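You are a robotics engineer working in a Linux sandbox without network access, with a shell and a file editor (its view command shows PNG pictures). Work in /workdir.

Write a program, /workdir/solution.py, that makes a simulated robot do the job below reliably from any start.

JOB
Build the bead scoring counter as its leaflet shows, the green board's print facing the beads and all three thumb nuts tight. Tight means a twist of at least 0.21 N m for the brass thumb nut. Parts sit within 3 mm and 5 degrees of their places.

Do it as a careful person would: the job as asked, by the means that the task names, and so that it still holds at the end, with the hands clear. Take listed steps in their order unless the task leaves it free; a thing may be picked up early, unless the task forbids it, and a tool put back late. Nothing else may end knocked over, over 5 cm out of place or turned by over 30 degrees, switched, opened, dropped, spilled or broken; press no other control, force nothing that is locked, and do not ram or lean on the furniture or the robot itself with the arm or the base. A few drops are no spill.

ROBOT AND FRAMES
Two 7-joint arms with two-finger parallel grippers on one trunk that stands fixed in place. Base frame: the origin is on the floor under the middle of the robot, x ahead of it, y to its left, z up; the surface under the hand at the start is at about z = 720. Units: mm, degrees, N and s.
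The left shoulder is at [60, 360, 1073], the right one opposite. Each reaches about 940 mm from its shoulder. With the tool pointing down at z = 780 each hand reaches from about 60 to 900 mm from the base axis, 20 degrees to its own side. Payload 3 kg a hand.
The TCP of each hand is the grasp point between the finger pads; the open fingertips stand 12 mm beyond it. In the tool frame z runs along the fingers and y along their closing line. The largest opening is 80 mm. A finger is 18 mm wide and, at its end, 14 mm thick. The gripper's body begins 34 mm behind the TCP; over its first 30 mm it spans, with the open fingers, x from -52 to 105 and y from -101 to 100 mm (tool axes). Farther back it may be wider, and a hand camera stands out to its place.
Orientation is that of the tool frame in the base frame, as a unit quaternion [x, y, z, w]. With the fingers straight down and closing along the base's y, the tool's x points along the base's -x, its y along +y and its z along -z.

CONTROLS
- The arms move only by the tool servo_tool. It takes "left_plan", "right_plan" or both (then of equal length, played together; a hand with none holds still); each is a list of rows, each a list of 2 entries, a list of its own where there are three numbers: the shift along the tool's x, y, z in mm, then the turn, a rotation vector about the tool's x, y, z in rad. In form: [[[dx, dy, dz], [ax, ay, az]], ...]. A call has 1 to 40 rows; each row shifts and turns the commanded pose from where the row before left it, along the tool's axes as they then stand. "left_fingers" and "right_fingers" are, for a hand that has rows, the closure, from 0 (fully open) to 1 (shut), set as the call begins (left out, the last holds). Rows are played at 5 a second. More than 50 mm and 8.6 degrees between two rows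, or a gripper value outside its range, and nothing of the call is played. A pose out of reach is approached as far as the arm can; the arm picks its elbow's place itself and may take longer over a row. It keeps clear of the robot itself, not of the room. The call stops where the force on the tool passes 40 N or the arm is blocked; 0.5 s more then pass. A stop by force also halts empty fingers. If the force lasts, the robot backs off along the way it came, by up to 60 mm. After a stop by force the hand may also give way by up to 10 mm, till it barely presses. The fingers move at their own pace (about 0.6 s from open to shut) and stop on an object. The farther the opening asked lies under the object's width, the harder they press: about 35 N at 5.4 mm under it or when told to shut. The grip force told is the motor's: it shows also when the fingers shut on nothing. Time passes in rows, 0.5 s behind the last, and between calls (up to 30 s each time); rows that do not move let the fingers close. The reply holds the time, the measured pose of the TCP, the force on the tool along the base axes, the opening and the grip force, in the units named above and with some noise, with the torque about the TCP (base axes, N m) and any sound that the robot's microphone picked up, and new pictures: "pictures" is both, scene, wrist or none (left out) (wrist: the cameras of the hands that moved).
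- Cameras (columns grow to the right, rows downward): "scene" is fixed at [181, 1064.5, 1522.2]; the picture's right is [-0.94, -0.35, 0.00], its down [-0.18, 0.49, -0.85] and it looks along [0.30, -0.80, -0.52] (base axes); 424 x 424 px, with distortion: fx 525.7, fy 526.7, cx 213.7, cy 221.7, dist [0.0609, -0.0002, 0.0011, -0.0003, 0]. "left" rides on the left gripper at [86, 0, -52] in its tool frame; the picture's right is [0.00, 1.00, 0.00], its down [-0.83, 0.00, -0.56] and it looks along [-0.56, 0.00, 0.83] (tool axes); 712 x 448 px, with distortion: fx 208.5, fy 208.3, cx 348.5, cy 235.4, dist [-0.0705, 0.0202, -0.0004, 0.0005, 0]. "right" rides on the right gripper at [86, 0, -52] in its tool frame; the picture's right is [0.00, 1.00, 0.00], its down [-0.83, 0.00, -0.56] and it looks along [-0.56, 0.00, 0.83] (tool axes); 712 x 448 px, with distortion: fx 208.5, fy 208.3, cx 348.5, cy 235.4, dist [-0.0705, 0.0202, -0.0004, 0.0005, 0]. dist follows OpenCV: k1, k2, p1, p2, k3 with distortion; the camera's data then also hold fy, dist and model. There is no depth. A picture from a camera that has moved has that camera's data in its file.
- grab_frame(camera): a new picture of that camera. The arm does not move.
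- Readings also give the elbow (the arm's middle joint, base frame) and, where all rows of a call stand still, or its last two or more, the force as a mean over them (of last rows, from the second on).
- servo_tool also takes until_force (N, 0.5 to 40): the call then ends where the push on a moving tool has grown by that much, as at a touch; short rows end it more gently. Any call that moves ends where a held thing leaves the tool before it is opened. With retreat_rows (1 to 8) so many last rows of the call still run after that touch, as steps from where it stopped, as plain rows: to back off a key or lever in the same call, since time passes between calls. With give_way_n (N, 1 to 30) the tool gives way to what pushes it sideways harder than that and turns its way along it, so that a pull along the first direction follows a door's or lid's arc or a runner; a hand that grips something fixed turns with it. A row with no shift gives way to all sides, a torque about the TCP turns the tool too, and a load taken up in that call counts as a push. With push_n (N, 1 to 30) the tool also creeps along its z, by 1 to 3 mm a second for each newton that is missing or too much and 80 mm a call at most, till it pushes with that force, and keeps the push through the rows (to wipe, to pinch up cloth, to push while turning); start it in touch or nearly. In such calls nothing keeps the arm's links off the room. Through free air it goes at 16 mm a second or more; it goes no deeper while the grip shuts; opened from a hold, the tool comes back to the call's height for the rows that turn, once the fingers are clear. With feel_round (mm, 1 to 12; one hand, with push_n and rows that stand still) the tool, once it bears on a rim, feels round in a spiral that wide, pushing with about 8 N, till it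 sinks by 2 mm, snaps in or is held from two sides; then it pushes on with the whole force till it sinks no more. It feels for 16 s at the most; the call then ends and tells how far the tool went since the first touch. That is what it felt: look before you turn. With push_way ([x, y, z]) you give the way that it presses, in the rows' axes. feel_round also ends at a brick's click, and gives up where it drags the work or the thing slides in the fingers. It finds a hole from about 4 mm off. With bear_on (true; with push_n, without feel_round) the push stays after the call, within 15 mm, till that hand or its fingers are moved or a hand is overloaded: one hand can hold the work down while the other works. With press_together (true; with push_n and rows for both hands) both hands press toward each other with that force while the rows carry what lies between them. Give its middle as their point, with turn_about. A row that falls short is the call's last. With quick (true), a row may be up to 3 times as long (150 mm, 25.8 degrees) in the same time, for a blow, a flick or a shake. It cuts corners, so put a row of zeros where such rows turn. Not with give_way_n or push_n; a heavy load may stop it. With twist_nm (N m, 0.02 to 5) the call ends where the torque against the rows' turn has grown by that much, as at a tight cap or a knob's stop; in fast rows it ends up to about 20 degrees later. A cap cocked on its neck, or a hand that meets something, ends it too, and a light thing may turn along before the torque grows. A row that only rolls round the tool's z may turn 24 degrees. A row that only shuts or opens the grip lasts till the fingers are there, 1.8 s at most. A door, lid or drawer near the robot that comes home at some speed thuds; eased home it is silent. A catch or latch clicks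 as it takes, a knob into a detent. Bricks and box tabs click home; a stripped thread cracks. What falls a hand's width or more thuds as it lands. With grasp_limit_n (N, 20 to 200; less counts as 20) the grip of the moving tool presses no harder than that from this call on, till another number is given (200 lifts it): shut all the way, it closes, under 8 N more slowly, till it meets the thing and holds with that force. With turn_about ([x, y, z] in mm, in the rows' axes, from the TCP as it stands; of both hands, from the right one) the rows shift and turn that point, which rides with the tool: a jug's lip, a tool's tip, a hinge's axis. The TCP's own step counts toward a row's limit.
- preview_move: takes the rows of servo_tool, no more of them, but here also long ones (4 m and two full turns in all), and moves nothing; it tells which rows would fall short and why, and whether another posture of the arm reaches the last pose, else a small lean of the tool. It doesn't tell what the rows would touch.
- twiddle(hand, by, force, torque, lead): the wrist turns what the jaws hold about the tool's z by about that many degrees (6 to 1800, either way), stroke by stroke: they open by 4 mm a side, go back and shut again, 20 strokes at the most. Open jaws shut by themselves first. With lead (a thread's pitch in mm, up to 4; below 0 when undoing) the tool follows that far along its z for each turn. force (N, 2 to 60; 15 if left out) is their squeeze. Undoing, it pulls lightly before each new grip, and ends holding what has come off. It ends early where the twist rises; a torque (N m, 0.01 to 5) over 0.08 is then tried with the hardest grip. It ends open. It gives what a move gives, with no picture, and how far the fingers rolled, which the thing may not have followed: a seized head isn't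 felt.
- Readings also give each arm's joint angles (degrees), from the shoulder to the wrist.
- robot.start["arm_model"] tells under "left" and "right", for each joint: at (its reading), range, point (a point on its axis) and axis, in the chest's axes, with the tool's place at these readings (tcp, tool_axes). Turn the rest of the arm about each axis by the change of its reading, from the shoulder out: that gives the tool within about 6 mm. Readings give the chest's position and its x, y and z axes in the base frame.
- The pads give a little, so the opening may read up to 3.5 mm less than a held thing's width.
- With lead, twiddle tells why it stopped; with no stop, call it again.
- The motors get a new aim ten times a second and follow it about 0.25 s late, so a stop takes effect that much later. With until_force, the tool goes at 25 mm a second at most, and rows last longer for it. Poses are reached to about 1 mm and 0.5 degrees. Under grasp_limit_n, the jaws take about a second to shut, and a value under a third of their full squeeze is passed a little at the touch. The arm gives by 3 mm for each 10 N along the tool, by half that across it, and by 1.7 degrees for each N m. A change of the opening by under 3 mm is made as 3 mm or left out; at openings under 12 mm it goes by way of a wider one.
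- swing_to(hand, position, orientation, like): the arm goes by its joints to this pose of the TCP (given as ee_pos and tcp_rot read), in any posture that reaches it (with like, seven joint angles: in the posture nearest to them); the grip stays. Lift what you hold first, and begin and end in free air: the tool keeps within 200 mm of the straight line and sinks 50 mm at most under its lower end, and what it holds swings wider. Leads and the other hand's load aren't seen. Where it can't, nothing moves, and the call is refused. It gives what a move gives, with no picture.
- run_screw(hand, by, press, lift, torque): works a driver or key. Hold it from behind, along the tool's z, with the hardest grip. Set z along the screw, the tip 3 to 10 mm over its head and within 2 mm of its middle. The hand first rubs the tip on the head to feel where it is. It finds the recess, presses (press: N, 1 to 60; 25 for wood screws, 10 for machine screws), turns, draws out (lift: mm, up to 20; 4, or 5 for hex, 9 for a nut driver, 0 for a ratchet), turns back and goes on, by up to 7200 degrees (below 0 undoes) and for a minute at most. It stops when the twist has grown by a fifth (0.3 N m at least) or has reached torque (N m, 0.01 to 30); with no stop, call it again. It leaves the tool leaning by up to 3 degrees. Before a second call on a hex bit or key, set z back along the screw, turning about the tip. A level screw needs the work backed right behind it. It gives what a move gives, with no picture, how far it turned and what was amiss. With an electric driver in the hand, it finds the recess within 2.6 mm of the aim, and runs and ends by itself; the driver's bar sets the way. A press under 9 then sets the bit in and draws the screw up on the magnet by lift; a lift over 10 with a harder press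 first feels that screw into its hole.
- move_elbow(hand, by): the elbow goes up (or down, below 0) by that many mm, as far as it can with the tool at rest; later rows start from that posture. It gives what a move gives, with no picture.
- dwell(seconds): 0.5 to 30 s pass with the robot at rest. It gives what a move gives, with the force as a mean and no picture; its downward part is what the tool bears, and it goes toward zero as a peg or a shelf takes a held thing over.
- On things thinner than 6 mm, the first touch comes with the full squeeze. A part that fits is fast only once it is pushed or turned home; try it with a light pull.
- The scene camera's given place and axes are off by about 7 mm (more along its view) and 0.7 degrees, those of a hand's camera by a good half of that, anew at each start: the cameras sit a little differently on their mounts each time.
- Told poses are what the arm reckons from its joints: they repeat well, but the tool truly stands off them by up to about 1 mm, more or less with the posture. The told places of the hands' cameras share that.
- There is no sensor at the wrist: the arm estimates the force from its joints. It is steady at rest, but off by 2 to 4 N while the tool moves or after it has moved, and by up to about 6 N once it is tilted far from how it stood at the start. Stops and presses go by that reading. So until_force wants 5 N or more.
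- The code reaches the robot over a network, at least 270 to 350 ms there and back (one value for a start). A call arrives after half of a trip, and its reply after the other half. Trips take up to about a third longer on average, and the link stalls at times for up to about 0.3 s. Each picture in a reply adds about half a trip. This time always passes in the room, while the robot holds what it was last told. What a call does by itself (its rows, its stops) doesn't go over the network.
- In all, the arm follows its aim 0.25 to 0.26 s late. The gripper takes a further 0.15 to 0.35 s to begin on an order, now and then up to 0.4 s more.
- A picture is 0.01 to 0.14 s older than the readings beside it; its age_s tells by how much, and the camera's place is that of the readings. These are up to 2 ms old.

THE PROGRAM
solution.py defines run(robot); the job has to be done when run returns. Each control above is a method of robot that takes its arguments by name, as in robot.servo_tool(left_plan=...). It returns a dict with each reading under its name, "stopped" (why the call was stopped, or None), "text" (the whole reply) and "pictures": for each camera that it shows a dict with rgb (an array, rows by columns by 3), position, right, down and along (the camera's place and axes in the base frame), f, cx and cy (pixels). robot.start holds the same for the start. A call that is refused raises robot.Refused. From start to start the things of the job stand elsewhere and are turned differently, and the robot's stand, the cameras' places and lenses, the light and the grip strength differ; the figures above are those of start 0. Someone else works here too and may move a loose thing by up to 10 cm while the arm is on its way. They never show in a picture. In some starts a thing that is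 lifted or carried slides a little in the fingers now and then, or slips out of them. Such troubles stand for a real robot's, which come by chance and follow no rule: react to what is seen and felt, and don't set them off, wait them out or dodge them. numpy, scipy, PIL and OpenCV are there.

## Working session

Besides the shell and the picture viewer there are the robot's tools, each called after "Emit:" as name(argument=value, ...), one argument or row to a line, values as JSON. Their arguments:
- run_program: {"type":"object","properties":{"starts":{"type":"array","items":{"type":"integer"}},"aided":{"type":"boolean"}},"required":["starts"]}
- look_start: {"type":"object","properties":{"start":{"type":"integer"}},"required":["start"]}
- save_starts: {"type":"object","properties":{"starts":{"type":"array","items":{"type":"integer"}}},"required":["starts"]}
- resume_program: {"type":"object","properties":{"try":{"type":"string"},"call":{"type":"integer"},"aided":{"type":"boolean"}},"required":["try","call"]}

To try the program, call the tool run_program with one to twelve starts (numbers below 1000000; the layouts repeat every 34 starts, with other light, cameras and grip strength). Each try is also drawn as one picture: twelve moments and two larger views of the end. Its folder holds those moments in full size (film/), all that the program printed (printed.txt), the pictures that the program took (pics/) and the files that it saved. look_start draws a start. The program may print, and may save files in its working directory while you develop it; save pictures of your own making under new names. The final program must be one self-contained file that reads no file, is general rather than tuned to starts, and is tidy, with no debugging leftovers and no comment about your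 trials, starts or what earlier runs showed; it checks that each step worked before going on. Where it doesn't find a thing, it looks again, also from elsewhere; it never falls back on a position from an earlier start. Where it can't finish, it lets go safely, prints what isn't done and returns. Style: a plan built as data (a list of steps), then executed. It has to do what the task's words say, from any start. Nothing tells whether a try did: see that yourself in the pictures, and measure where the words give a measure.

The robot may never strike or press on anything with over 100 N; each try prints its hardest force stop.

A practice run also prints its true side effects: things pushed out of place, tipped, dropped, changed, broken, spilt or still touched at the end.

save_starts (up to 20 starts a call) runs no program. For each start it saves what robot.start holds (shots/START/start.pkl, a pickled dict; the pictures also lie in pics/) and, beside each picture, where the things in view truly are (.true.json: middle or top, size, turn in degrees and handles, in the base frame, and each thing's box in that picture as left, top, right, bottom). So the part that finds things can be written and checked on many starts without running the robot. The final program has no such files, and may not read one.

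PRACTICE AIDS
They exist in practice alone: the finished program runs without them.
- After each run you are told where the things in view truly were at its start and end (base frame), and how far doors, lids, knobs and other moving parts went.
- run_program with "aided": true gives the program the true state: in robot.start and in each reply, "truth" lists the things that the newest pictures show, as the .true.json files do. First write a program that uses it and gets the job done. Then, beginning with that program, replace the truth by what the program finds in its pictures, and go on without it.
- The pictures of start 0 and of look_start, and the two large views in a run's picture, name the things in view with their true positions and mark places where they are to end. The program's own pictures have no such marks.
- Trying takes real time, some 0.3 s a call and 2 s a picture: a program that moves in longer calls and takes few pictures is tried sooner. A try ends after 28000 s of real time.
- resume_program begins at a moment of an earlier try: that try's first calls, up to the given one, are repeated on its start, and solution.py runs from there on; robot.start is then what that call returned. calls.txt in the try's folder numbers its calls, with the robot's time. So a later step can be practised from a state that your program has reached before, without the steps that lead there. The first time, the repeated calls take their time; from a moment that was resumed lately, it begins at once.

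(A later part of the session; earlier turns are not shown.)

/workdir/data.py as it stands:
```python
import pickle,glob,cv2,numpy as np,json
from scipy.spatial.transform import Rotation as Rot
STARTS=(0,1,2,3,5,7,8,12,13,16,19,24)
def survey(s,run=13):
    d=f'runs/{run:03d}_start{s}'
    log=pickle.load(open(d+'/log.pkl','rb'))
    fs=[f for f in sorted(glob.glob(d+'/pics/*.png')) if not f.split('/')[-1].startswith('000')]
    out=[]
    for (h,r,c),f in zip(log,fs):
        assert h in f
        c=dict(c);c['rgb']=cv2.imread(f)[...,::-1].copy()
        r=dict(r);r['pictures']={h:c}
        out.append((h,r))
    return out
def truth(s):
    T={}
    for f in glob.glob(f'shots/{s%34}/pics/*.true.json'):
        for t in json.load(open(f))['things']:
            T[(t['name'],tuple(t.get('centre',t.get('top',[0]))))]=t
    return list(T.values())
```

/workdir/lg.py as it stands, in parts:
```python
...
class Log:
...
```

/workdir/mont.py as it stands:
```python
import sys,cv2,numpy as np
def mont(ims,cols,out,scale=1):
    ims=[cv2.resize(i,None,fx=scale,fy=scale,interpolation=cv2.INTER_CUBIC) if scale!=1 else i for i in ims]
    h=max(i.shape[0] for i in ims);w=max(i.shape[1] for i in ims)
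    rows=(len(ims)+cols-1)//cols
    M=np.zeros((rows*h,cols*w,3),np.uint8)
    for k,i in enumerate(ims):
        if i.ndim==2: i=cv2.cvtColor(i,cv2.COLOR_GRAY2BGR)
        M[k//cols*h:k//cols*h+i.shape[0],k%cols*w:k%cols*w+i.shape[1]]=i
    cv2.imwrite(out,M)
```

```bash
cd /workdir && sed -n 1,330p src/h_job.py
```

```text
# Where each hand looks from: x, y toward its own side, height over the table, yaw to that side, pitch.
SURVEY = [(500, 220, 300, 0, -15), (730, 220, 280, 0, -10), (690, 100, 270, 60, 0), (690, 100, 270, -60, 0),
          (690, 100, 270, -130, 0), (600, 0, 265, -20, 20), (540, 30, 280, 0, -15)]
SECOND_SURVEY = [(450, 330, 300, -40, 0), (450, 0, 270, 0, -25), (730, 150, 270, -170, 0), (730, 330, 270, -150, 0)]
# Offsets that are tried in turn where a part lands beside its seat.
SEARCH = [(0, 0), (1, 0), (-1, 0), (0.5, 0.9), (-0.5, -0.9), (-0.5, 0.9), (0.5, -0.9), (2, 0), (-2, 0),
          (1.5, 0.9), (-1.5, -0.9), (-1.5, 0.9), (1.5, -0.9), (0, 1.8), (0, -1.8)]
IN_PADS = np.array([0.3, 3, 1.5, 4, 0, 0.2])        # how a part can lie between the pads, its x across them
BOARD_TRAVEL = TIP + BOARD_HEIGHT + 15
SEATED = BOARD_TOP + 5                              # a board whose top is seen below this is down in its groove
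FRAME_LIFT = 32                                     # the frame is carried just over the beads on the table
MEETING = np.array([450, 0, TABLE + 330])           # where one hand passes a nut to the other
THREAD = 0.8                                        # mm a turn
TWIST = 0.4                                         # N m: the 0.21 asked for, and a reserve for the reading's error
NUT_SQUEEZE = 33                                    # N: with this grip the fingers slip round a nut at about 0.55 N m


def square(centre, reach):
    return centre[0] - reach, centre[0] + reach, centre[1] - reach, centre[1] + reach


class Job:
    """The steps of the job. Each one can be begun again after a Trouble."""

    def __init__(self, robot):
        self.robot, self.world = robot, World()
        self.hands = [Hand(robot, name) for name in SIDE]
        self.calibrated = self.retrying = False

    # Looking

    def other(self, hand):
        return next(other for other in self.hands if other is not hand)

    def holder(self, kind):
        return next((hand for hand in self.hands if hand.load and hand.load.kind == kind), None)

    def free_hands(self):
        return [hand for hand in self.hands if not hand.load]

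    def use(self, hand):
        """Gives this hand the table to itself."""
        self.hands = [hand, self.other(hand)]
        if not self.hands[1].load:
            self.hands[1].park()
        return hand

    def look_round(self, places):
        views = []
        for hand in self.free_hands():
            side, own = self.use(hand).arm.side, []
            for x, y, z, yaw, pitch in places:
                own.append(hand.view(*hand.route(np.array([x, side * y, TABLE + z]), tool_axes(side * yaw, pitch)),
                                     opening=80, step=48))
            if not self.calibrated:
                hand.mount = calibrate(own)
            views += own
        self.calibrated = True
        return views

    def front_view(self, hand):
        """Looks at the frame from in front, where the other hand has room to work at it."""
        axes = self.world.base[1] @ frame(-35 * hand.arm.side)
        place = level(self.world.base[0], TABLE + 215) - 245 * axes[:, 0]
        return hand.view(*hand.route(place, axes @ tool_axes(0, 12)), opening=80, step=40)

    def unscreened(self, views):
        return [view.past(self.world.screens()) for view in views]

    def note_rounds(self, views, area=AREA):
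        """Brings the beads and nuts in an area up to date."""
        world, views = self.world, self.unscreened(views)
        unseen = list(world.loose)
        for kind, place, share in find_rounds(views, area):
            known = [item for item in unseen if np.linalg.norm(item.place[:2] - place[:2]) < 15]
            if known:
                unseen.remove(known[0])
                if share > 0.6 and (np.linalg.norm(known[0].place[:2] - place[:2]) > 4 or kind in world.missing()):
                    known[0].kind, known[0].place = kind, place
            elif share > 0.55 and not world.taken(place, 0):
                world.loose.append(Loose(kind, place))
        for item in unseen:
            face = level(item.place, TABLE + 15) + circle(10)
            near = [view for view in steepest(views, item.place, 3) if view.shows(view.project(face)).all()]
            if (near and area[0] < item.place[0] < area[1] and area[2] < item.place[1] < area[3]
                    and strangeness(tone_at(near, face)) < 0.2 and not judge_round(near, item.place, item.kind)):
                world.loose.remove(item)

    def note_board(self, board):
        self.world.board = level(board[0], BOARD_TOP), board[1]
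        if not inside(self.world.base, board[0], 43.5, 116):
            self.world.stand = level(board[0], TABLE + 20), frame(yaw_of(board[1]))

    def survey(self):
        world, views = self.world, self.look_round(SURVEY)
        if self.retrying:
            views += self.look_round(SECOND_SURVEY)
        world.base, board = find_base(views), find_board(views)
        if not (world.base and board):
            raise Trouble("the frame or the board is not to be seen")
        self.note_board(board)
        world.bar, world.leaflet = find_bar(self.unscreened(views)), find_leaflet(self.unscreened(views), world.base)
        if not (world.bar and world.leaflet):
            raise Trouble("the bar or the leaflet is not to be seen")
        world.note_clutter(self.unscreened(views))
        self.note_rounds(views)
        self.take_stock([SECOND_SURVEY])

    def take_stock(self, rounds=(SURVEY, SECOND_SURVEY)):
        """Looks for beads and nuts while some are missing."""
        for places in rounds:
            if self.world.missing():
                self.note_rounds(self.look_round(places))

    # Moving parts on the table

    def pick(self, item, carry):
        """Takes a bead or a nut."""
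        world, hand, kind = self.world, self.use(carry.hand), item.kind
        (place, tool), opening = carry.pick, GRIPS[kind].opening
        view = hand.view(*hand.route(level(place, TRAVEL), tool), opening=opening, step=48)
        self.note_rounds([view], square(place, 140))
        place, obstacles = level(item.place, place[2]), world.obstacles(item)
        if item not in world.loose or roomiest(hand, place, [tool], opening, obstacles)[1] < min(carry.room - 2, ENOUGH):
            raise Trouble("things have been moved")
        room = hand.arm.room(place[None], tool[None], opening, obstacles, hand.reading("joint angles")[2])[0]
        hand.lift_elbow(3 if room < AMPLE else DRIFT)
        view = hand.view((place + 55 * UP, tool))
        upturned = find_upturned_nut(view, place) if kind == "nut" else None
        found = judge_round([view], place, kind) if upturned is None else (kind, upturned)
        if not found:
            world.loose.remove(item)
            raise Trouble("it is not there")
        item.kind, item.place = found[:2]
        if item.kind != kind or np.linalg.norm(item.place[:2] - place[:2]) > max(4, carry.room / 2):
            raise Trouble("it is not as it seemed")
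        hand.descend(level(item.place, place[2] - (upturned is not None)), tool)
        hand.grip(kind)
        hand.carry(kind, (level(hand.pose[0], item.place[2]), frame(lean_and_yaw(tool)[1] + 90)))
        world.loose.remove(item)
        if upturned is not None:
            self.turn_over(hand, item)
            raise Trouble("the nut lay upside down")
        return hand

    def turn_over(self, giver, nut):
        """The other hand takes a nut from the opposite side and sets it down the right way up."""
        taker = self.other(giver)
        put = at_spot(self.world, nut, free_spot(self.world, nut, taker.arm.side))(taker, 0)[0]

        def facing(hand, away):
            side = hand.arm.side
            return MEETING + [0, side * away, 0], turn([1, 0, 0], -90 * side) @ tool_axes(90 * side * (hand is taker))

        giver.move(*giver.route(*facing(giver, NUT_HEIGHT - 1)), step=30)
        taker.move(*taker.route(*facing(taker, 70)), opening=GRIPS["nut"].opening, step=40)
        taker.move(facing(taker, 0), step=5, until_force=8)
        taker.grip("nut")
        taker.load = Load("nut", (taker.pose[0], taker.pose[1] @ tool_axes()), taker.pose, put)
        giver.release(GRIPS["nut"].opening)
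        giver.move(facing(giver, 90), step=15)
        self.set_down(self.use(taker), *put)

    def set_down(self, hand, place, tool):
        """Lowers what the hand holds till it stands, and lets go."""
        world, kind = self.world, hand.load.kind
        hand.move(*hand.route(level(place, BOARD_TRAVEL if kind == "board" else TRAVEL), tool), step=30)
        hand.move((place + 25 * UP, tool), step=20)
        hand.move((place - UP, tool), step=2, until_force=6)
        part = hand.part
        hand.release(GRIPS[kind].opening)
        if kind == "bar":
            world.bar = level(part[0], TABLE + BAR_HEIGHT), frame(yaw_of(part[1]))
        elif kind != "board":
            world.loose.append(Loose(kind, level(part[0], TABLE + (NUT_HEIGHT if kind == "nut" else BEAD_HEIGHT / 2))))
        self.note_rounds([hand.view(hand.rise())], square(place, 60))

    def awkward(self):
        """The beads and nuts that no hand could take once the parts before them are on the frame."""
        later = {False: self.world.changed(aside=None, stacks=[4, 4, 4]),
                 True: self.world.changed(aside=None, stacks=[5, 5, 5], board_in=True, bar_on=True)}
        return [item for item in self.world.loose for world in [later[item.kind == "nut"]]
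                if plan_carry(world, item, at_rod(world, HOME_ROD.get(item.kind, 1), item.kind), self.hands).room < ENOUGH
                and plan_shift(world, item, self.hands).room < ENOUGH]

    def clear_awkward(self):
        self.bring_into_open(self.awkward())

    def bring_into_open(self, items):
        """Sets parts down in front of the jig. For those behind the rods, the frame is stood aside meanwhile."""
        world = self.world
        while items:
            carry, item = best_shift(world, items, self.hands)
            if carry.room < ENOUGH and not world.aside and not world.board_in:
                pose, room = plan_aside(world, items, self.hands)
                if room > max(LEAST, carry.room + 2):
                    self.move_frame(pose)
                    continue
            if carry.room < LEAST:
                break
            self.set_down(self.pick(item, carry), *carry.put)
            items = [other for other in items if other is not item and other in world.loose]
        if world.aside:
            self.move_frame(world.base)

    def take_frame(self, goal):
        world, opening = self.world, GRIPS["frame"].opening
        if world.frame_adrift:
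            hand = self.use(self.hands[0])
            views = [hand.view(*hand.route(level(world.frame[0] + [x, y * hand.arm.side, 0], TRAVEL), tool_axes(yaw)))
                     for x, y, yaw in ((-30, 0, 0), (0, 70, 50 * hand.arm.side), (60, 0, -20 * hand.arm.side))]
            world.aside = find_frame([view.past(world.bead_columns()) for view in views], world.frame) or world.frame
        carry = plan_frame(world, goal, self.hands)
        if carry.room < LEAST:
            raise Trouble("the frame is out of reach")
        hand, (place, tool) = self.use(carry.hand), carry.pick
        seen = self.sight_tips(hand.view(*hand.route(place + 50 * world.frame[1][:, 2], tool), opening=opening, step=40))
        if seen is world.frame and world.frame_adrift:
            raise Trouble("the frame is not to be seen standing")
        hand.descend(place + (seen[0] - world.frame[0]) * [1, 1, 0], tool)
        world.aside, world.frame_adrift = world.frame, True
        hand.grip("frame")
        hand.carry("frame", world.frame)
        return hand

    def move_frame(self, goal):
        """Carries the frame low over the table, out of its jig or back into it."""
        world, hand = self.world, self.take_frame(goal)
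        load, lift = hand.load, FRAME_LIFT * UP
        try:
            hand.move(hand.rise(hand.aim[0][2] + 16), step=2)
            hand.move(hand.pose_for((level(hand.part[0], BASE_TOP) + lift, goal[1])), step=5, angle=2)
            hand.move(hand.pose_for((goal[0] + lift, goal[1])), step=10)
            if goal is world.base:
                self.seat_frame(hand)
            else:
                hand.move(hand.pose_for((goal[0] - 2 * UP, goal[1])), step=2, until_force=7)
        finally:
            world.aside = carried(load.part, load.tool, hand.pose)
        hand.release(GRIPS["frame"].opening)
        view = hand.view(hand.rise(TIP + 20)).past(world.bead_columns())
        place, axes, share = fit([view], WHOLE_FRAME, *goal, [2, 2, 0, 0, 0, 1])
        if share < 0.4:
            raise Trouble("the frame does not stand as it should")
        world.aside, world.frame_adrift = (place, axes), False
        if goal is world.base:
            world.aside, world.base = None, fit([view], BASE, *goal, [1, 1, 0, 0, 0, 0.3])[:2]

    def seat_frame(self, hand):
        """Eases the frame into its jig, a back corner first."""
        place, axes = self.world.base
        for x, y in SEARCH[:7]:
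            hand.part = sight_hanging_frame(hand.view(), hand.part)
            hand.move(hand.pose_for((place + 22 * UP, axes)), step=8)
            hand.ease_in((place + [x, y, 0], axes), (29, 95, -20), [
                ((-3, -3, 17), (-1.4, 4.5, 0)), ((-3, -3, 9), (-1.4, 4.5, 0)), ((2, 2, 9), (-1.4, 4.5, 0)),
                ((1.5, 1.5, 9), (0, 0, 0)), ((0, 0, -3), (0, 0, 0))])
            if hand.part[0][2] < BASE_TOP + 4:
                return
            hand.move(hand.rise(hand.aim[0][2] + 20), step=4)
        raise Trouble("the frame does not go back into the jig")

    # Putting parts on the rods

    def sight_tips(self, view):
        """The pose of the frame that the tips of its rods show."""
        place, axes, share = fit([view], TIPS, *self.world.frame, [1.5, 1.5, 0.7, 0, 0, 0.2], (5, 3, 1.5, 1.2))
        return (place, axes) if share > 0.35 else self.world.frame

    def put_over_tips(self, hand, shape, hover, index, top, slack, stride):
        """Lowers a held part over the tips till its origin is within slack of the height top. Gives the pose aimed at."""
        hand.move(*hand.route(level(hover[0], TRAVEL), hover[1]), step=25 if shape is BAR else 40)
        for x, y in SEARCH:
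            view = hand.view(hover, step=20)
            *held, share = fit([view], shape, *hand.part, IN_PADS, (6, 4, 2, 1.2))
            if share < 0.35:
                raise Trouble("it has turned in the fingers")
            hand.part = held
            base = self.sight_tips(view.past([held[0] + body @ held[1].T for body in shape.bodies]))
            axes = frame(yaw_of(held[1]))
            if shape is BAR:
                axes = base[1] @ frame(180 * (held[1][:, 0] @ base[1][:, 0] < 0))
            elif degrees_between(axes, held[1]) < 4:
                axes = held[1]
            place, tool = hand.pose_for((level(base[0] + base[1] @ HOLES[index], top) + [stride * x, stride * y, 0], axes))
            hand.move((level(place, hover[0][2] - 4), tool), rest=1, step=15)
            hand.move((place, tool), step=3, until_force=6)
            if hand.pose[0][2] < place[2] + slack:
                return place, tool
            hand.move(hand.rise(hover[0][2]), step=8)
        raise Trouble("it does not go over the tip")

    def feel_past_shoulder(self, hand, place, tool):
        """A bead's hole is little wider than the rod. Where it catches on the shoulder, it is tried round about."""
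        for x, y in SEARCH[1:] + SEARCH + SEARCH:
            if hand.pose[0][2] < place[2] + 5:
                return
            spot, clear = place + [1.25 * x, 1.25 * y, 0], hand.pose[0][2] + 3
            hand.move(hand.rise(clear), (level(spot, clear), tool), rest=1)
            hand.move((spot, tool), step=2, until_force=6)
        raise Trouble("it does not go past the rod's shoulder")

    def fetch(self, kind, index):
        """Takes a bead or a nut for a rod. Gives the hand and a pose over that rod."""
        world = self.world
        if world.aside:
            self.move_frame(world.base)
        carry, item = best_carry(world, kind, index, self.hands)
        if item and carry.room < ENOUGH:
            self.bring_into_open([item])
            carry, item = best_carry(world, kind, index, self.hands)
        if not item:
            raise Trouble(f"no {kind} is to be seen")
        if carry.room < LEAST:
            raise Trouble(f"no hand gets at the {kind}")
        return self.pick(item, carry), (level(carry.put[0], carry.pick[0][2] + TIP + 10 - TABLE), carry.put[1])

    def shows_bead(self, hand, colour, index, number):
        """Looks whether the beads on a rod reach up to this one."""
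        centre = self.world.rod(index, BASE_TOP + BEAD_HEIGHT * (number - 0.5))
        return any(tops_stack(hand.view(*hand.route(level(centre - shift, TRAVEL), tool_axes()), step=48), centre, colour)
                   for shift in ([90, 0, 0], [130, -40 * hand.arm.side, 0]))

    def thread_bead(self, colour, index, number):
        """Puts a bead on its rod, unless one that has slipped from the fingers is there already."""
        if not (colour in self.world.missing() and self.shows_bead(self.hands[0], colour, index, number)):
            hand, hover = self.fetch(colour, index)
            self.feel_past_shoulder(hand, *self.put_over_tips(hand, BEAD, hover, index, SHOULDER - 1, 25, 1.8))
```

```bash
cd /workdir && sed -n 330,600p src/h_job.py
```

```text
            self.feel_past_shoulder(hand, *self.put_over_tips(hand, BEAD, hover, index, SHOULDER - 1, 25, 1.8))
            hand.release(44)
            if not self.shows_bead(hand, colour, index, number):
                raise Trouble("the bead is not on the rod")
        self.world.stacks[index] = number

    # The board

    def take_board(self):
        world = self.world
        world.board = world.board or find_board(self.look_round(SURVEY))
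        if not world.board:
            raise Trouble("the board is not to be seen")
        hand = self.use(min(self.hands, key=lambda hand: np.linalg.norm(hand.arm.points[0] - world.board[0])))
        axes = frame(yaw_of(world.board[1]))
        view = hand.view(*hand.route(level(world.board[0] - 150 * axes[:, 0], TRAVEL), axes @ tool_axes(0, 10)),
                         opening=80, step=48).past(world.bead_columns())
        *board, share = fit_board(view, world.board, [4, 4, 0.3, 0, 1, 2])
        if share < 0.3:
            world.board = None
            raise Trouble("the board is not where it was")
        self.note_board(board)
        board, blank, axes = world.board, shows_blank(view, board), frame(yaw_of(board[1]))
        (place, tool), room = plan_board(world, hand, blank)
        if room < LEAST:
            raise Trouble("the board is out of reach")
        hand.lift_elbow()
        hand.move(*hand.route(place - 50 * tool[:, 2], tool), opening=GRIPS["board"].opening, step=40)
        hand.descend(place, tool)
        hand.grip("board")
        up, along = -tool[:, 2], axes[:, 1] * (-1 if blank else 1)
        offset = board[0] - hand.pose[0]
        hand.carry("board", (hand.pose[0] + up * (offset @ up) + along * (offset @ along),
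                             np.c_[np.cross(along, up), along, up]))
        world.board = None
        hand.move((place + 25 * up, tool), step=3)
        return hand

    def place_board(self):
        world, goal = self.world, self.world.seated_board()
        hand = self.use(self.holder("board") or self.take_board())
        watcher, (place, tool) = self.other(hand), hand.pose_for(goal)
        behind = (block(hand.part, [0, -BOARD_HALF, 0], [0, BOARD_HALF, 0]) - goal[0]) @ goal[1][:, 0]
        free = behind.min() > 5 and degrees_between(hand.part[1], goal[1]) < 40
        hand.move(*hand.route(place + 30 * UP + 10 * goal[1][:, 0], tool, TIP + 25 if free else BOARD_TRAVEL), step=15)
        view = self.front_view(watcher)
        for offset in (0, -1.5, 1.5, 0, -3, 3):
            hand.part = self.sight_board(view, hand.part, 0.3)
            if self.seat_board(hand, offset) and self.sight_board(watcher.view(), hand.part, 0.3)[0][2] < SEATED:
                break
            hand.move(hand.rise(place[2] + 30), step=4)
            view = watcher.view()
        else:
            raise Trouble("the board does not go into the groove")
        world.board = goal
        hand.release(20)
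        hand.move(hand.rise(), step=15)
        world.board = self.sight_board(watcher.view(), goal, 2)
        watcher.park()
        if world.board[0][2] > SEATED:
            raise Trouble("the board is not down in its groove")
        world.board_in = True

    def seat_board(self, hand, offset):
        """Feels for the groove with a corner of the board, then swings the rest in. Tells whether it went down."""
        place, axes = self.world.seated_board()
        end = np.sign((hand.pose[0] - hand.part[0]) @ axes[:, 1])
        rim, corner = level(place + offset * axes[:, 0], BASE_TOP + BOARD_HEIGHT), (0, end * BOARD_HALF, -BOARD_HEIGHT)
        inward, leaning, upright = -28 * end, entry_tilt(end), entry_tilt(end, 0)

        def tool_at(x, z, tilt):
            return hand.pose_for(eased((rim, axes), corner, (x, inward, z), tilt))

        def lower(x, tilt):
            """Gives the height over the rim at which the corner comes to rest."""
            hand.move(tool_at(x, -6, tilt), step=0.8, until_force=7)
            return hand.pose[0][2] - tool_at(x, 0, tilt)[0][2]

        hand.move(tool_at(3, 9, leaning), tool_at(-2.5, 4, leaning), step=4, angle=2)
        touch = lower(-2.5, leaning)
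        if touch > -4:
            rim = rim + touch * UP
            hand.ease_in((rim, axes), corner, [((-2.5, inward, -1), leaning), ((6, inward, -1), leaning),
                                               ((1.5, inward, -1.5), upright)])
            if lower(0.5, upright) > -3.5:
                return False
        hand.ease_in((rim, axes), corner, [((0, inward, -5), upright), ((0, 2 * end, -4), (-3 * end, 0, 0)),
                                           ((0, 2 * end, -4), (0, 0, 0)), ((0, 0, -21), (0, -1.7, 0))])
        return hand.part[0][2] < SEATED + 3

    def sight_board(self, view, expected, lean):
        """The pose of the board over the frame, where it may lean by so many degrees."""
        *board, share = fit_board(view.past(self.world.bead_columns()), expected, [lean, 5, 3, 3, lean / 2, 0])
        if share < 0.25:
            raise Trouble("the board is not to be seen at the frame")
        return board

    # The bar

    def take_bar(self):
        """Gives the hand and a pose in front of the tips."""
        world, opening = self.world, GRIPS["bar"].opening
        world.bar = world.bar or find_bar(self.unscreened(self.look_round(SURVEY)))
        if not world.bar:
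            raise Trouble("the bar is not to be seen")
        if plan_bar(world, self.hands).room < ENOUGH:
            self.bring_into_open([item for item in world.loose if inside(world.bar, item.place, 85, 40)])
        carry, planned = plan_bar(world, self.hands), world.bar
        if carry.room < LEAST:
            raise Trouble("no hand gets at the bar")
        hand, (place, tool) = self.use(carry.hand), carry.pick
        self.sight_bar(hand.view(*hand.route(level(place, TRAVEL), tool), opening=opening, step=48))
        hand.lift_elbow()
        self.sight_bar(hand.view((place + 70 * UP, tool)))
        hand.descend(*carried(carry.pick, planned, world.bar))
        hand.grip("bar")
        axes = frame(lean_and_yaw(hand.pose[1])[1] + 90)
        hand.carry("bar", (hand.pose[0] + axes @ ((world.bar[0] - hand.pose[0]) @ axes * [0, 1, 1]), axes))
        world.bar = None
        return hand, (level(carry.put[0] - 60 * world.base[1][:, 0], place[2] + TIP + 10 - TABLE), carry.put[1])

    def sight_bar(self, view):
        world = self.world
        *bar, share = fit(self.unscreened([view]), BAR, *world.bar, SLIDE_AND_TURN, (6, 4, 2, 1.2))
        world.bar = bar if share > 0.55 else None
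        if not world.bar:
            raise Trouble("the bar has been moved")

    def shows_bar(self, hand):
        """Looks whether the bar lies on the shoulders of the rods."""
        seat = self.world.seated_bar()
        for pose in (hand.rise(), (level(seat[0], TRAVEL), tool_axes())):
            top, _, share = fit([hand.view(*hand.route(*pose), step=20)], BAR, *seat, [1.5, 1.5, 3, 2, 2, 1])
            if share > 0.6 and top[2] < seat[0][2] + 2.5:
                return True
        return False

    def place_bar(self):
        """Puts the bar on the rods, unless it has come to lie there at an earlier attempt."""
        if self.world.bar or not self.shows_bar(self.use(self.hands[0])):
            hand, hover = self.take_bar()
            self.put_over_tips(hand, BAR, hover, 1, SHOULDER + BAR_HEIGHT - 3, 6, 0.9)
            hand.release(68)
            if not self.shows_bar(hand):
                raise Trouble("the bar is not down on the rods' shoulders")
        self.world.bar_on = True

    # The nuts

    def place_nut(self, index):
        if not self.world.nuts_on[index]:
            hand, hover = self.fetch("nut", index)
            self.put_over_tips(hand, NUT, hover, index, TIP + 2, 6, 0.9)
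            hand.load, self.world.nuts_on[index] = None, True
            self.screw(hand)
            hand.release(40)
        self.tighten_nut(index)

    def screw(self, hand):
        """Turns the nut as far as the wrist goes. Tells whether it has shown signs of holding back."""
        gap, degrees = hand.gap, hand.roll_left(1)
        return hand.roll(degrees, THREAD * degrees / 360, twist_nm=TWIST) or abs(hand.gap - gap) > 0.35

    def tighten_nut(self, index):
        world = self.world
        put = at_rod(world, index, "nut")
        hand = self.use(max(self.hands, key=lambda hand: min(put(hand, 0)[1], ENOUGH)))
        (place, tool), low, holding_back = put(hand, 0)[0], SHOULDER + BAR_HEIGHT + grasp_height(0), False
        top = self.sight_nut(hand, index, (level(place, TIP + 40), tool))
        hand.descend(level(top, low), tool)
        for _ in range(18):
            if hand.gap > 35 or hand.roll_left(1) < 100:
                if hand.gap < 35:
                    hand.release(40)
                hand.roll(-hand.roll_left(-1), hand.aim[0][2] - low)
                hand.grip("nut", NUT_SQUEEZE)
            if holding_back and self.holds_fast(hand):
                hand.release(40)
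                break
            holding_back = self.screw(hand)
        else:
            raise Trouble("the nut does not draw tight")
        seat = world.rod(index, SHOULDER + BAR_HEIGHT + NUT_HEIGHT)
        top, _, share = fit([hand.view(hand.rise(TIP + 40), step=10)], NUT, seat, np.eye(3), [1.5, 1.5, 1.5, 0, 0, 0])
        if share > 0.35 and top[2] > seat[2] + 2.5:
            raise Trouble("the nut has jammed above the bar")

    def sight_nut(self, hand, index, pose):
        """The middle of the top of the nut on a rod."""
        for shift in ([0, 0, 0], [-20, 0, 25]):
            view = hand.view(*hand.route(pose[0] + shift, pose[1], TIP + 40), opening=40, step=20)
            top, _, share = best_fit([view], NUT, [self.world.rod(index, TIP + z) for z in (-2, 1, 4)], np.eye(3),
                                     [1.5, 1.5, 1.5, 0, 0, 0])
            if share > 0.35:
                return top
        self.world.nuts_on[index] = False
        raise Trouble("the nut is not on the rod")

    def holds_fast(self, hand):
        """Turns on in steps. A tight nut stays behind, and its knurls work the fingers open and shut again."""
        worked = 0
        for step in range(8):
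            gap = hand.gap
            hand.roll(12)
            worked += abs(hand.gap - gap) * (abs(hand.gap - gap) > 0.15)
            if worked > 2 or (step >= 3 and worked < 0.5):
                break
        return worked > 2

    # The end, and what follows a Trouble

    def right_board(self):
        """The board has play in its groove. A finger eases it forward, or else the bead that it leans on back."""
        world, hand = self.world, self.use(max(self.hands, key=lambda hand: hand.arm.side))
        (back, left, _), tool = world.base[1].T, world.base[1] @ tool_axes(90, -85)
        edge = level(world.base[0] + GROOVE * back + (BOARD_HALF + 3) * left, SHOULDER - 23)
        bead, lookout = world.rod(0, BASE_TOP + 4.5 * BEAD_HEIGHT) + 6 * left, edge - 35 * back + 40 * left
        view, nudges = hand.view(*hand.route(lookout, tool), opening=70, step=30), {-1: 0, 1: 0}
        for _ in range(9):
            lean = board_lean(view, world.seated_bar())
            if lean is None:
                raise Trouble("the edge of the board is not to be seen")
            if -1.5 - 0.35 * nudges[1] < lean < 1.2 + 0.1 * nudges[-1]:      # a degree puts its middle 1.3 mm out
                return
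            way, face = (-1, edge + 1.5 * back) if lean > 0 else (1, bead - 17.2 * back)
            nudges[way] += 1
            end = face + way * (hand.gap / 2 + 0.6 * nudges[way]) * back
            start = end - way * 14 * back
            hand.move((start + 45 * left, tool), step=15)
            hand.move((start, tool), step=5, until_force=8)
            hand.move((end, tool), step=0.8, rest=1)
            hand.move((start, tool), step=2)
            view = hand.view((start + 45 * left, tool), (lookout, tool), step=10)
        raise Trouble("the board leans")

    def clear_hands(self):
        for hand in self.hands:
            hand.park()

    def let_down_frame(self):
        """Stands a frame that is still in the fingers on whatever is under it."""
        hand = self.holder("frame")
        if hand:
            hand.move(hand.pose_for((level(hand.part[0], BASE_TOP - 2), hand.part[1])), step=2, until_force=7)
            self.world.aside = hand.part
            hand.release(GRIPS["frame"].opening)

    def recover(self):
        """Takes the hands up, lays back what they hold and looks for what has fallen."""
        self.let_down_frame()
        for hand in self.hands:
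            hand.withdraw()
        for hand in self.hands:
            if hand.load and hand.load.kind != "board":
                self.set_down(hand, *hand.load.origin)
        if self.world.frame_adrift:
            self.move_frame(self.world.base)
        if self.world.leaflet:
            self.take_stock()

    def give_up(self):
        """Puts back what the hands hold and takes them away."""
        with contextlib.suppress(Trouble):
            self.let_down_frame()
        for hand in list(self.hands):
            with contextlib.suppress(Trouble):
                hand.withdraw()
                if hand.load:
                    self.set_down(hand, *hand.load.origin)
                hand.park()
```

```bash
cd /workdir && ls runs | tail -40; ls -la runs/027_start57 runs/025_start40; cat t58.py; cat dev.py; cat t31.py; cat t43.py; free -m; nproc
```

```text
020_start5
020_start6
020_start7
020_start8
020_start9
021_start19
022_start19
023_start19
024_start34
024_start36
024_start38
024_start43
024_start44
024_start45
024_start50
024_start58
025_start35
025_start36
025_start37
025_start39
025_start40
025_start42
025_start44
025_start46
026_start47
026_start48
026_start49
026_start51
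026_start52
026_start53
026_start54
026_start55
027_start56
027_start57
027_start59
027_start60
027_start61
027_start62
027_start63
027_start64
runs/025_start40:
total 24756
drwxr-xr-x  2 agent agent     4096 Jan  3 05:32 .
drwxr-xr-x 93 agent agent     4096 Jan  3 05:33 ..
-rw-r--r--  1 agent agent     8024 Jan  1  1970 calls.txt
-rw-r--r--  1 agent agent  1352036 Jan  1  1970 film.png
-rw-r--r--  1 agent agent 23878037 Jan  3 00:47 log.pkl
-rw-r--r--  1 agent agent      772 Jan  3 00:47 printed.txt
-rw-r--r--  1 agent agent    91903 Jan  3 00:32 solution.py

runs/027_start57:
total 27228
drwxr-xr-x  2 agent agent     4096 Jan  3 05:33 .
drwxr-xr-x 93 agent agent     4096 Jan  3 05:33 ..
-rw-r--r--  1 agent agent     9440 Jan  1  1970 calls.txt
-rw-r--r--  1 agent agent  1322313 Jan  1  1970 film.png
-rw-r--r--  1 agent agent 26437825 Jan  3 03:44 log.pkl
-rw-r--r--  1 agent agent      678 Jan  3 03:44 printed.txt
-rw-r--r--  1 agent agent    90607 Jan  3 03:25 solution.py
from lg import *
from multiprocessing import Pool
cases=[('027_start57',None,'black')]+[(f'025_start{s}',n,k) for s,n,k in ((36,170,'nut'),(36,212,'red'),(35,175,'yellow'),(35,175,'nut'),(39,205,'nut'),(40,22,'nut'),(40,206,'nut'),(40,247,'black'),(40,289,'nut'),(42,53,'white'),(42,181,'nut'),(46,50,'nut'),(46,92,'red'),(46,328,'yellow'))]
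def f(c):
    run,n,kind=c;L=Log(run)
    ns=[k for k in L.pics(fn='take_stock') if n<k<n+45][:14] if n else L.pics(fn='take_stock')[-22:-8]
    w=L.state(2 if n else None)[0]
    vs=[L.view(k).past(w.screens()) for k in ns]
    w.loose=[Loose(k,p) for k,p,s in find_rounds(vs) if s>.55 and not w.taken(p,0)]
    t=time.process_time();R=find_fallen(vs,kind,(TABLE+15,TABLE+30),w.unknown);ims=[]
    for s,p,a in R[:1]:
        for v in steepest(vs,p,2):
            sh=FALLEN_NUT if kind=='nut' else FALLEN_BEAD
            ims.append(draw(v,[v.project(p+sh.edges(v,p,a).mean(1)@a.T)],v.project(p),24,3,f'{run[9:]}:{n} {s:.2f}'))
    return c,round(time.process_time()-t),[(round(s,2),p.round().tolist(),a[:,2].round(2).tolist()) for s,p,a in R[:3]],ims
ims=[]
with Pool(3) as P:
    for c,t,r,im in P.imap(f,cases): print(c,t,r,flush=True);ims+=im
mont(ims,8,'v/a.png',1)
import glob
for f in sorted(glob.glob('src/*.py')): exec(compile(open(f).read(),f,'exec'))
from data import *
from mont import mont
import sys,time
np.set_printoptions(precision=2,suppress=True,linewidth=170)
M=pickle.load(open('mounts.pkl','rb'))
def views(s): return [View(r,h,M[s,h]) for h,r in survey(s)]
def tonepic(t): return np.clip(128+t[::-1,::-1]*[80,250,200],0,255).astype(np.uint8)[...,::-1].copy()
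def draw(v,uvs,c,half=50,sc=6,txt=''):
    c=np.round(c).astype(int);im=cv2.getRectSubPix(v.rgb.astype(np.uint8),(2*half+1,2*half+1),(float(c[0]),float(c[1])))
    im=cv2.resize((255*(im/255.)**.7).astype(np.uint8)[...,::-1],None,fx=sc,fy=sc,interpolation=cv2.INTER_CUBIC)
    for uv,col in zip(uvs,((0,255,0),(255,0,255),(255,255,0),(0,0,255))):
        for p in uv.reshape(-1,2): cv2.circle(im,tuple(np.round(((p-c+half+.5)*sc-.5)).astype(int).tolist()),1,col,-1)
    im=im[::-1,::-1].copy();cv2.putText(im,txt,(3,14),0,.45,(255,0,0),1);return im
from lg import *
# show the calls round each recover
for s in sys.argv[2:]:
    L=Log(f'{sys.argv[1]}_start{s}');print('== start',s)
    for n,e in L.log.items():
        if e['stack'][0] in('recover','give_up') and L.log[n-1]['stack'][0] not in('recover','give_up'):
            print('-- step',e['step']);L.show(n-4,n+1)
from lg import *
for run in sys.argv[1:]:
    L=Log(run);print(run);last=None
    for n,e in L.log.items():
        st=e['stack'];r=e['reply'];h='left' if 'left_plan' in e['args'] else 'right'
        if ('bring_into_open' in st and ('grip' in st or 'release' in st)) or ('recover' in st and 'recover' not in L.log[n-1]['stack']):
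            k=n-1 if 'recover' in st else n
            e=L.log[k];r=e['reply'];h='left' if 'left_plan' in e['args'] else 'right';p,R=tool_pose(r,h)
            print('  ',k,e['step'],'TROUBLE' if k<n else '','/'.join(x for x in e['stack'] if x not in('play','move'))[-40:],h,p,round(np.linalg.norm(lean_and_yaw(R)[0])),round(lean_and_yaw(R)[1]))
    for n in L.pics(fn='right_board'):
        w=L.state(23)[0];print('   lean',n,board_lean(L.view(n),w.seated_bar()))
               total        used        free      shared  buff/cache   available
Mem:            3984         305        3735          13         136        3679
Swap:              0           0           0
2
```

```bash
cd /workdir && sed -i 's/Pool(3)/Pool(2)/' t58.py && time python t58.py
```

```text
('027_start57', None, 'black') 6 [(0.92, [807.0, -74.0, 737.0], [0.87, 0.49, 0.1]), (0.91, [807.0, -74.0, 737.0], [0.87, 0.49, 0.1]), (0.89, [806.0, -74.0, 739.0], [-0.84, -0.53, -0.09])]
('025_start36', 170, 'nut') 12 [(0.72, [599.0, -60.0, 750.0], [0.18, -0.42, 0.89]), (0.69, [601.0, -60.0, 744.0], [-0.89, 0.17, 0.42]), (0.38, [370.0, -222.0, 747.0], [0.51, -0.77, -0.38])]
('025_start36', 212, 'red') 5 [(0.79, [425.0, -436.0, 737.0], [0.12, -0.99, 0.07]), (0.78, [424.0, -436.0, 737.0], [0.06, -0.99, 0.09]), (0.78, [424.0, -437.0, 737.0], [0.02, 1.0, -0.05])]
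('025_start35', 175, 'yellow') 6 [(0.92, [610.0, -165.0, 751.0], [0.42, -0.01, 0.91]), (0.87, [610.0, -166.0, 751.0], [0.3, -0.3, 0.91]), (0.37, [463.0, -360.0, 749.0], [-0.57, 0.16, 0.81])]
('025_start35', 175, 'nut') 11 [(0.58, [608.0, -171.0, 755.0], [0.32, 0.75, -0.58]), (0.45, [611.0, -170.0, 737.0], [-0.31, 0.71, 0.63]), (0.35, [466.0, -357.0, 751.0], [-0.58, 0.02, 0.81])]
('025_start39', 205, 'nut') 10 [(0.66, [538.0, -71.0, 734.0], [-0.99, -0.14, -0.01]), (0.34, [355.0, -136.0, 747.0], [-0.53, -0.82, -0.18])]
('025_start40', 22, 'nut') 12 [(0.8, [597.0, -274.0, 728.0], [0.37, 0.21, -0.91]), (0.78, [599.0, -274.0, 726.0], [-0.01, -0.04, 1.0]), (0.25, [257.0, 286.0, 731.0], [-0.5, 0.82, 0.28])]
('025_start40', 206, 'nut') 10 [(0.86, [681.0, 17.0, 732.0], [0.26, 0.72, -0.65]), (0.86, [681.0, 17.0, 732.0], [0.26, 0.72, -0.65]), (0.47, [680.0, 16.0, 746.0], [-0.1, -0.61, -0.79])]
('025_start40', 247, 'black') 7 [(0.87, [666.0, 49.0, 736.0], [-0.73, 0.33, 0.6]), (0.87, [666.0, 49.0, 735.0], [-0.74, 0.29, 0.61]), (0.87, [666.0, 49.0, 735.0], [-0.74, 0.29, 0.61])]
('025_start40', 289, 'nut') 11 [(0.82, [685.0, -190.0, 742.0], [-0.53, -0.06, -0.85]), (0.81, [685.0, -190.0, 743.0], [-0.5, 0.02, -0.87]), (0.7, [683.0, 19.0, 732.0], [0.32, 0.63, -0.71])]
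('025_start42', 53, 'white') 7 [(0.9, [600.0, 74.0, 750.0], [-0.07, 0.09, 0.99]), (0.9, [600.0, 74.0, 750.0], [-0.08, 0.02, 1.0]), (0.43, [744.0, -151.0, 734.0], [-0.97, -0.22, 0.1])]
('025_start42', 181, 'nut') 11 [(0.37, [821.0, 276.0, 748.0], [-0.13, -0.25, -0.96])]
('025_start46', 50, 'nut') 11 [(0.54, [573.0, 12.0, 750.0], [-0.3, -0.44, 0.85]), (0.54, [573.0, 13.0, 751.0], [-0.43, 0.28, -0.86]), (0.28, [825.0, -71.0, 734.0], [0.95, -0.04, -0.31])]
('025_start46', 92, 'red') 7 [(0.75, [600.0, -51.0, 752.0], [-0.08, 0.17, 0.98]), (0.7, [599.0, -51.0, 751.0], [0.39, 0.13, 0.91])]
('025_start46', 328, 'yellow') 6 [(0.83, [576.0, -72.0, 757.0], [-0.87, -0.15, 0.48]), (0.52, [580.0, -73.0, 747.0], [0.3, 0.31, 0.9]), (0.45, [577.0, 12.0, 750.0], [-0.18, -0.88, 0.44])]
real	2m51.821s
user	5m16.724s
sys	0m2.492s
```

```bash
cd /workdir && cat > t59.py <<'E'
from lg import *
import os
for d in sorted(glob.glob('runs/0*')):
    if not os.path.exists(d+'/log.pkl') or '025' in d or int(d[5:8])<17: continue
    try: L=Log(d[5:])
    except Exception as e: print(d,e); continue
    out=[]
    for n,e in L.log.items():
        r=e['reply'];s=r['stopped'] or ''
        if 'left the' in s or 'slip' in s or 'held' in s:
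            h='left' if 'left_plan' in e['args'] else 'right'
            k=n-1
            while k in L.log and 'grip' not in L.log[k]['stack']: k-=1
            out.append(f"   {n} step{e['step']} {'/'.join(x for x in e['stack'] if x not in('play','move'))[-40:]} {np.round(r[h+'_ee_pos'])} from {np.round(L.log[k]['reply'][h+'_ee_pos']) if k in L.log else ''} dt {r['time_s']-L.log[k]['reply']['time_s'] if k in L.log else 0:.1f} calls {n-k}")
    print(d,len(L.log)); print('\n'.join(out)) if out else 0
E
python t59.py
```

```text
runs/017_start3 16
runs/019_start12 217
runs/019_start16 218
runs/019_start19 261
runs/019_start2 215
runs/019_start27 252
runs/019_start3 85
runs/019_start30 194
runs/019_start7 184
runs/020_start1 403
runs/020_start16 312
runs/020_start19 475
runs/020_start3 513
   97 step5 thread_bead/put_over_tips [ 682. -198.  864.] from [ 682. -197.  736.] dt 1.8 calls 1
runs/020_start5 476
runs/020_start6 506
runs/020_start7 458
runs/020_start8 444
runs/021_start19 111
runs/022_start19 66
runs/023_start19 104
runs/024_start34 541
runs/024_start36 181
runs/024_start38 522
   347 step21 place_nut/fetch/bring_into_open/set_down [485. -11. 985.] from [ 526. -108.  736.] dt 3.7 calls 1
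   441 step22 place_nut/fetch/bring_into_open/set_down [481.   0. 936.] from [679. -35. 737.] dt 8.9 calls 2
runs/024_start43 559
   442 step22 place_nut/fetch/bring_into_open/set_down [539. -15. 985.] from [752. -69. 735.] dt 5.9 calls 1
   473 step22 place_nut/put_over_tips [ 387. -148.  953.] from [ 387. -149.  734.] dt 2.1 calls 1
runs/024_start44 96
runs/024_start45 420
   23 step2 thread_bead/put_over_tips [504. 140. 934.] from [504. 140. 734.] dt 2.1 calls 1
runs/024_start50 529
runs/024_start58 560
runs/026_start47 406
runs/026_start48 395
runs/026_start49 414
runs/026_start51 629
   88 step8 thread_bead/put_over_tips [560. 128. 985.] from [486. 340. 734.] dt 4.3 calls 1
runs/026_start52 335
runs/026_start53 610
   30 step1 clear_awkward/bring_into_open/set_down [ 460. -178.  933.] from [ 835. -103.  736.] dt 7.6 calls 2
   177 step12 thread_bead/put_over_tips [ 539. -129.  984.] from [399. -40. 734.] dt 3.8 calls 1
   332 step19 place_bar/put_over_tips [ 684. -353.  821.] from [ 683. -353.  734.] dt 1.7 calls 1
   426 step21 place_nut/fetch/bring_into_open/set_down [ 730. -183.  960.] from [ 730. -182.  736.] dt 2.5 calls 1
   523 step22 place_nut/fetch/bring_into_open/set_down [480.  -1. 761.] from [ 767. -122.  736.] dt 10.5 calls 3
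runs/026_start54 412
runs/026_start55 448
runs/027_start56 428
runs/027_start57 415
   99 step8 thread_bead/put_over_tips [743. 310. 969.] from [744. 310. 734.] dt 2.2 calls 1
   226 step16 thread_bead/put_over_tips [724.  82. 872.] from [724.  82. 736.] dt 1.7 calls 1
   257 step16 thread_bead/put_over_tips [703.  78. 986.] from [716.  96. 737.] dt 2.6 calls 1
runs/027_start59 454
   187 step14 thread_bead/put_over_tips [581. 304. 960.] from [581. 304. 735.] dt 2.2 calls 1
runs/027_start60 449
runs/027_start61 529
   156 step5 thread_bead/put_over_tips [440.  21. 900.] from [440.  22. 735.] dt 1.8 calls 1
runs/027_start62 283
   29 step1 clear_awkward/bring_into_open/set_down [713.  -3. 985.] from [772.   5. 736.] dt 3.1 calls 1
   52 step1 ard/bring_into_open/return_frame/ease_in [614. -32. 895.] from [ 380.  520. 1019.] dt 74.1 calls 24
runs/027_start63 411
runs/027_start64 391
```

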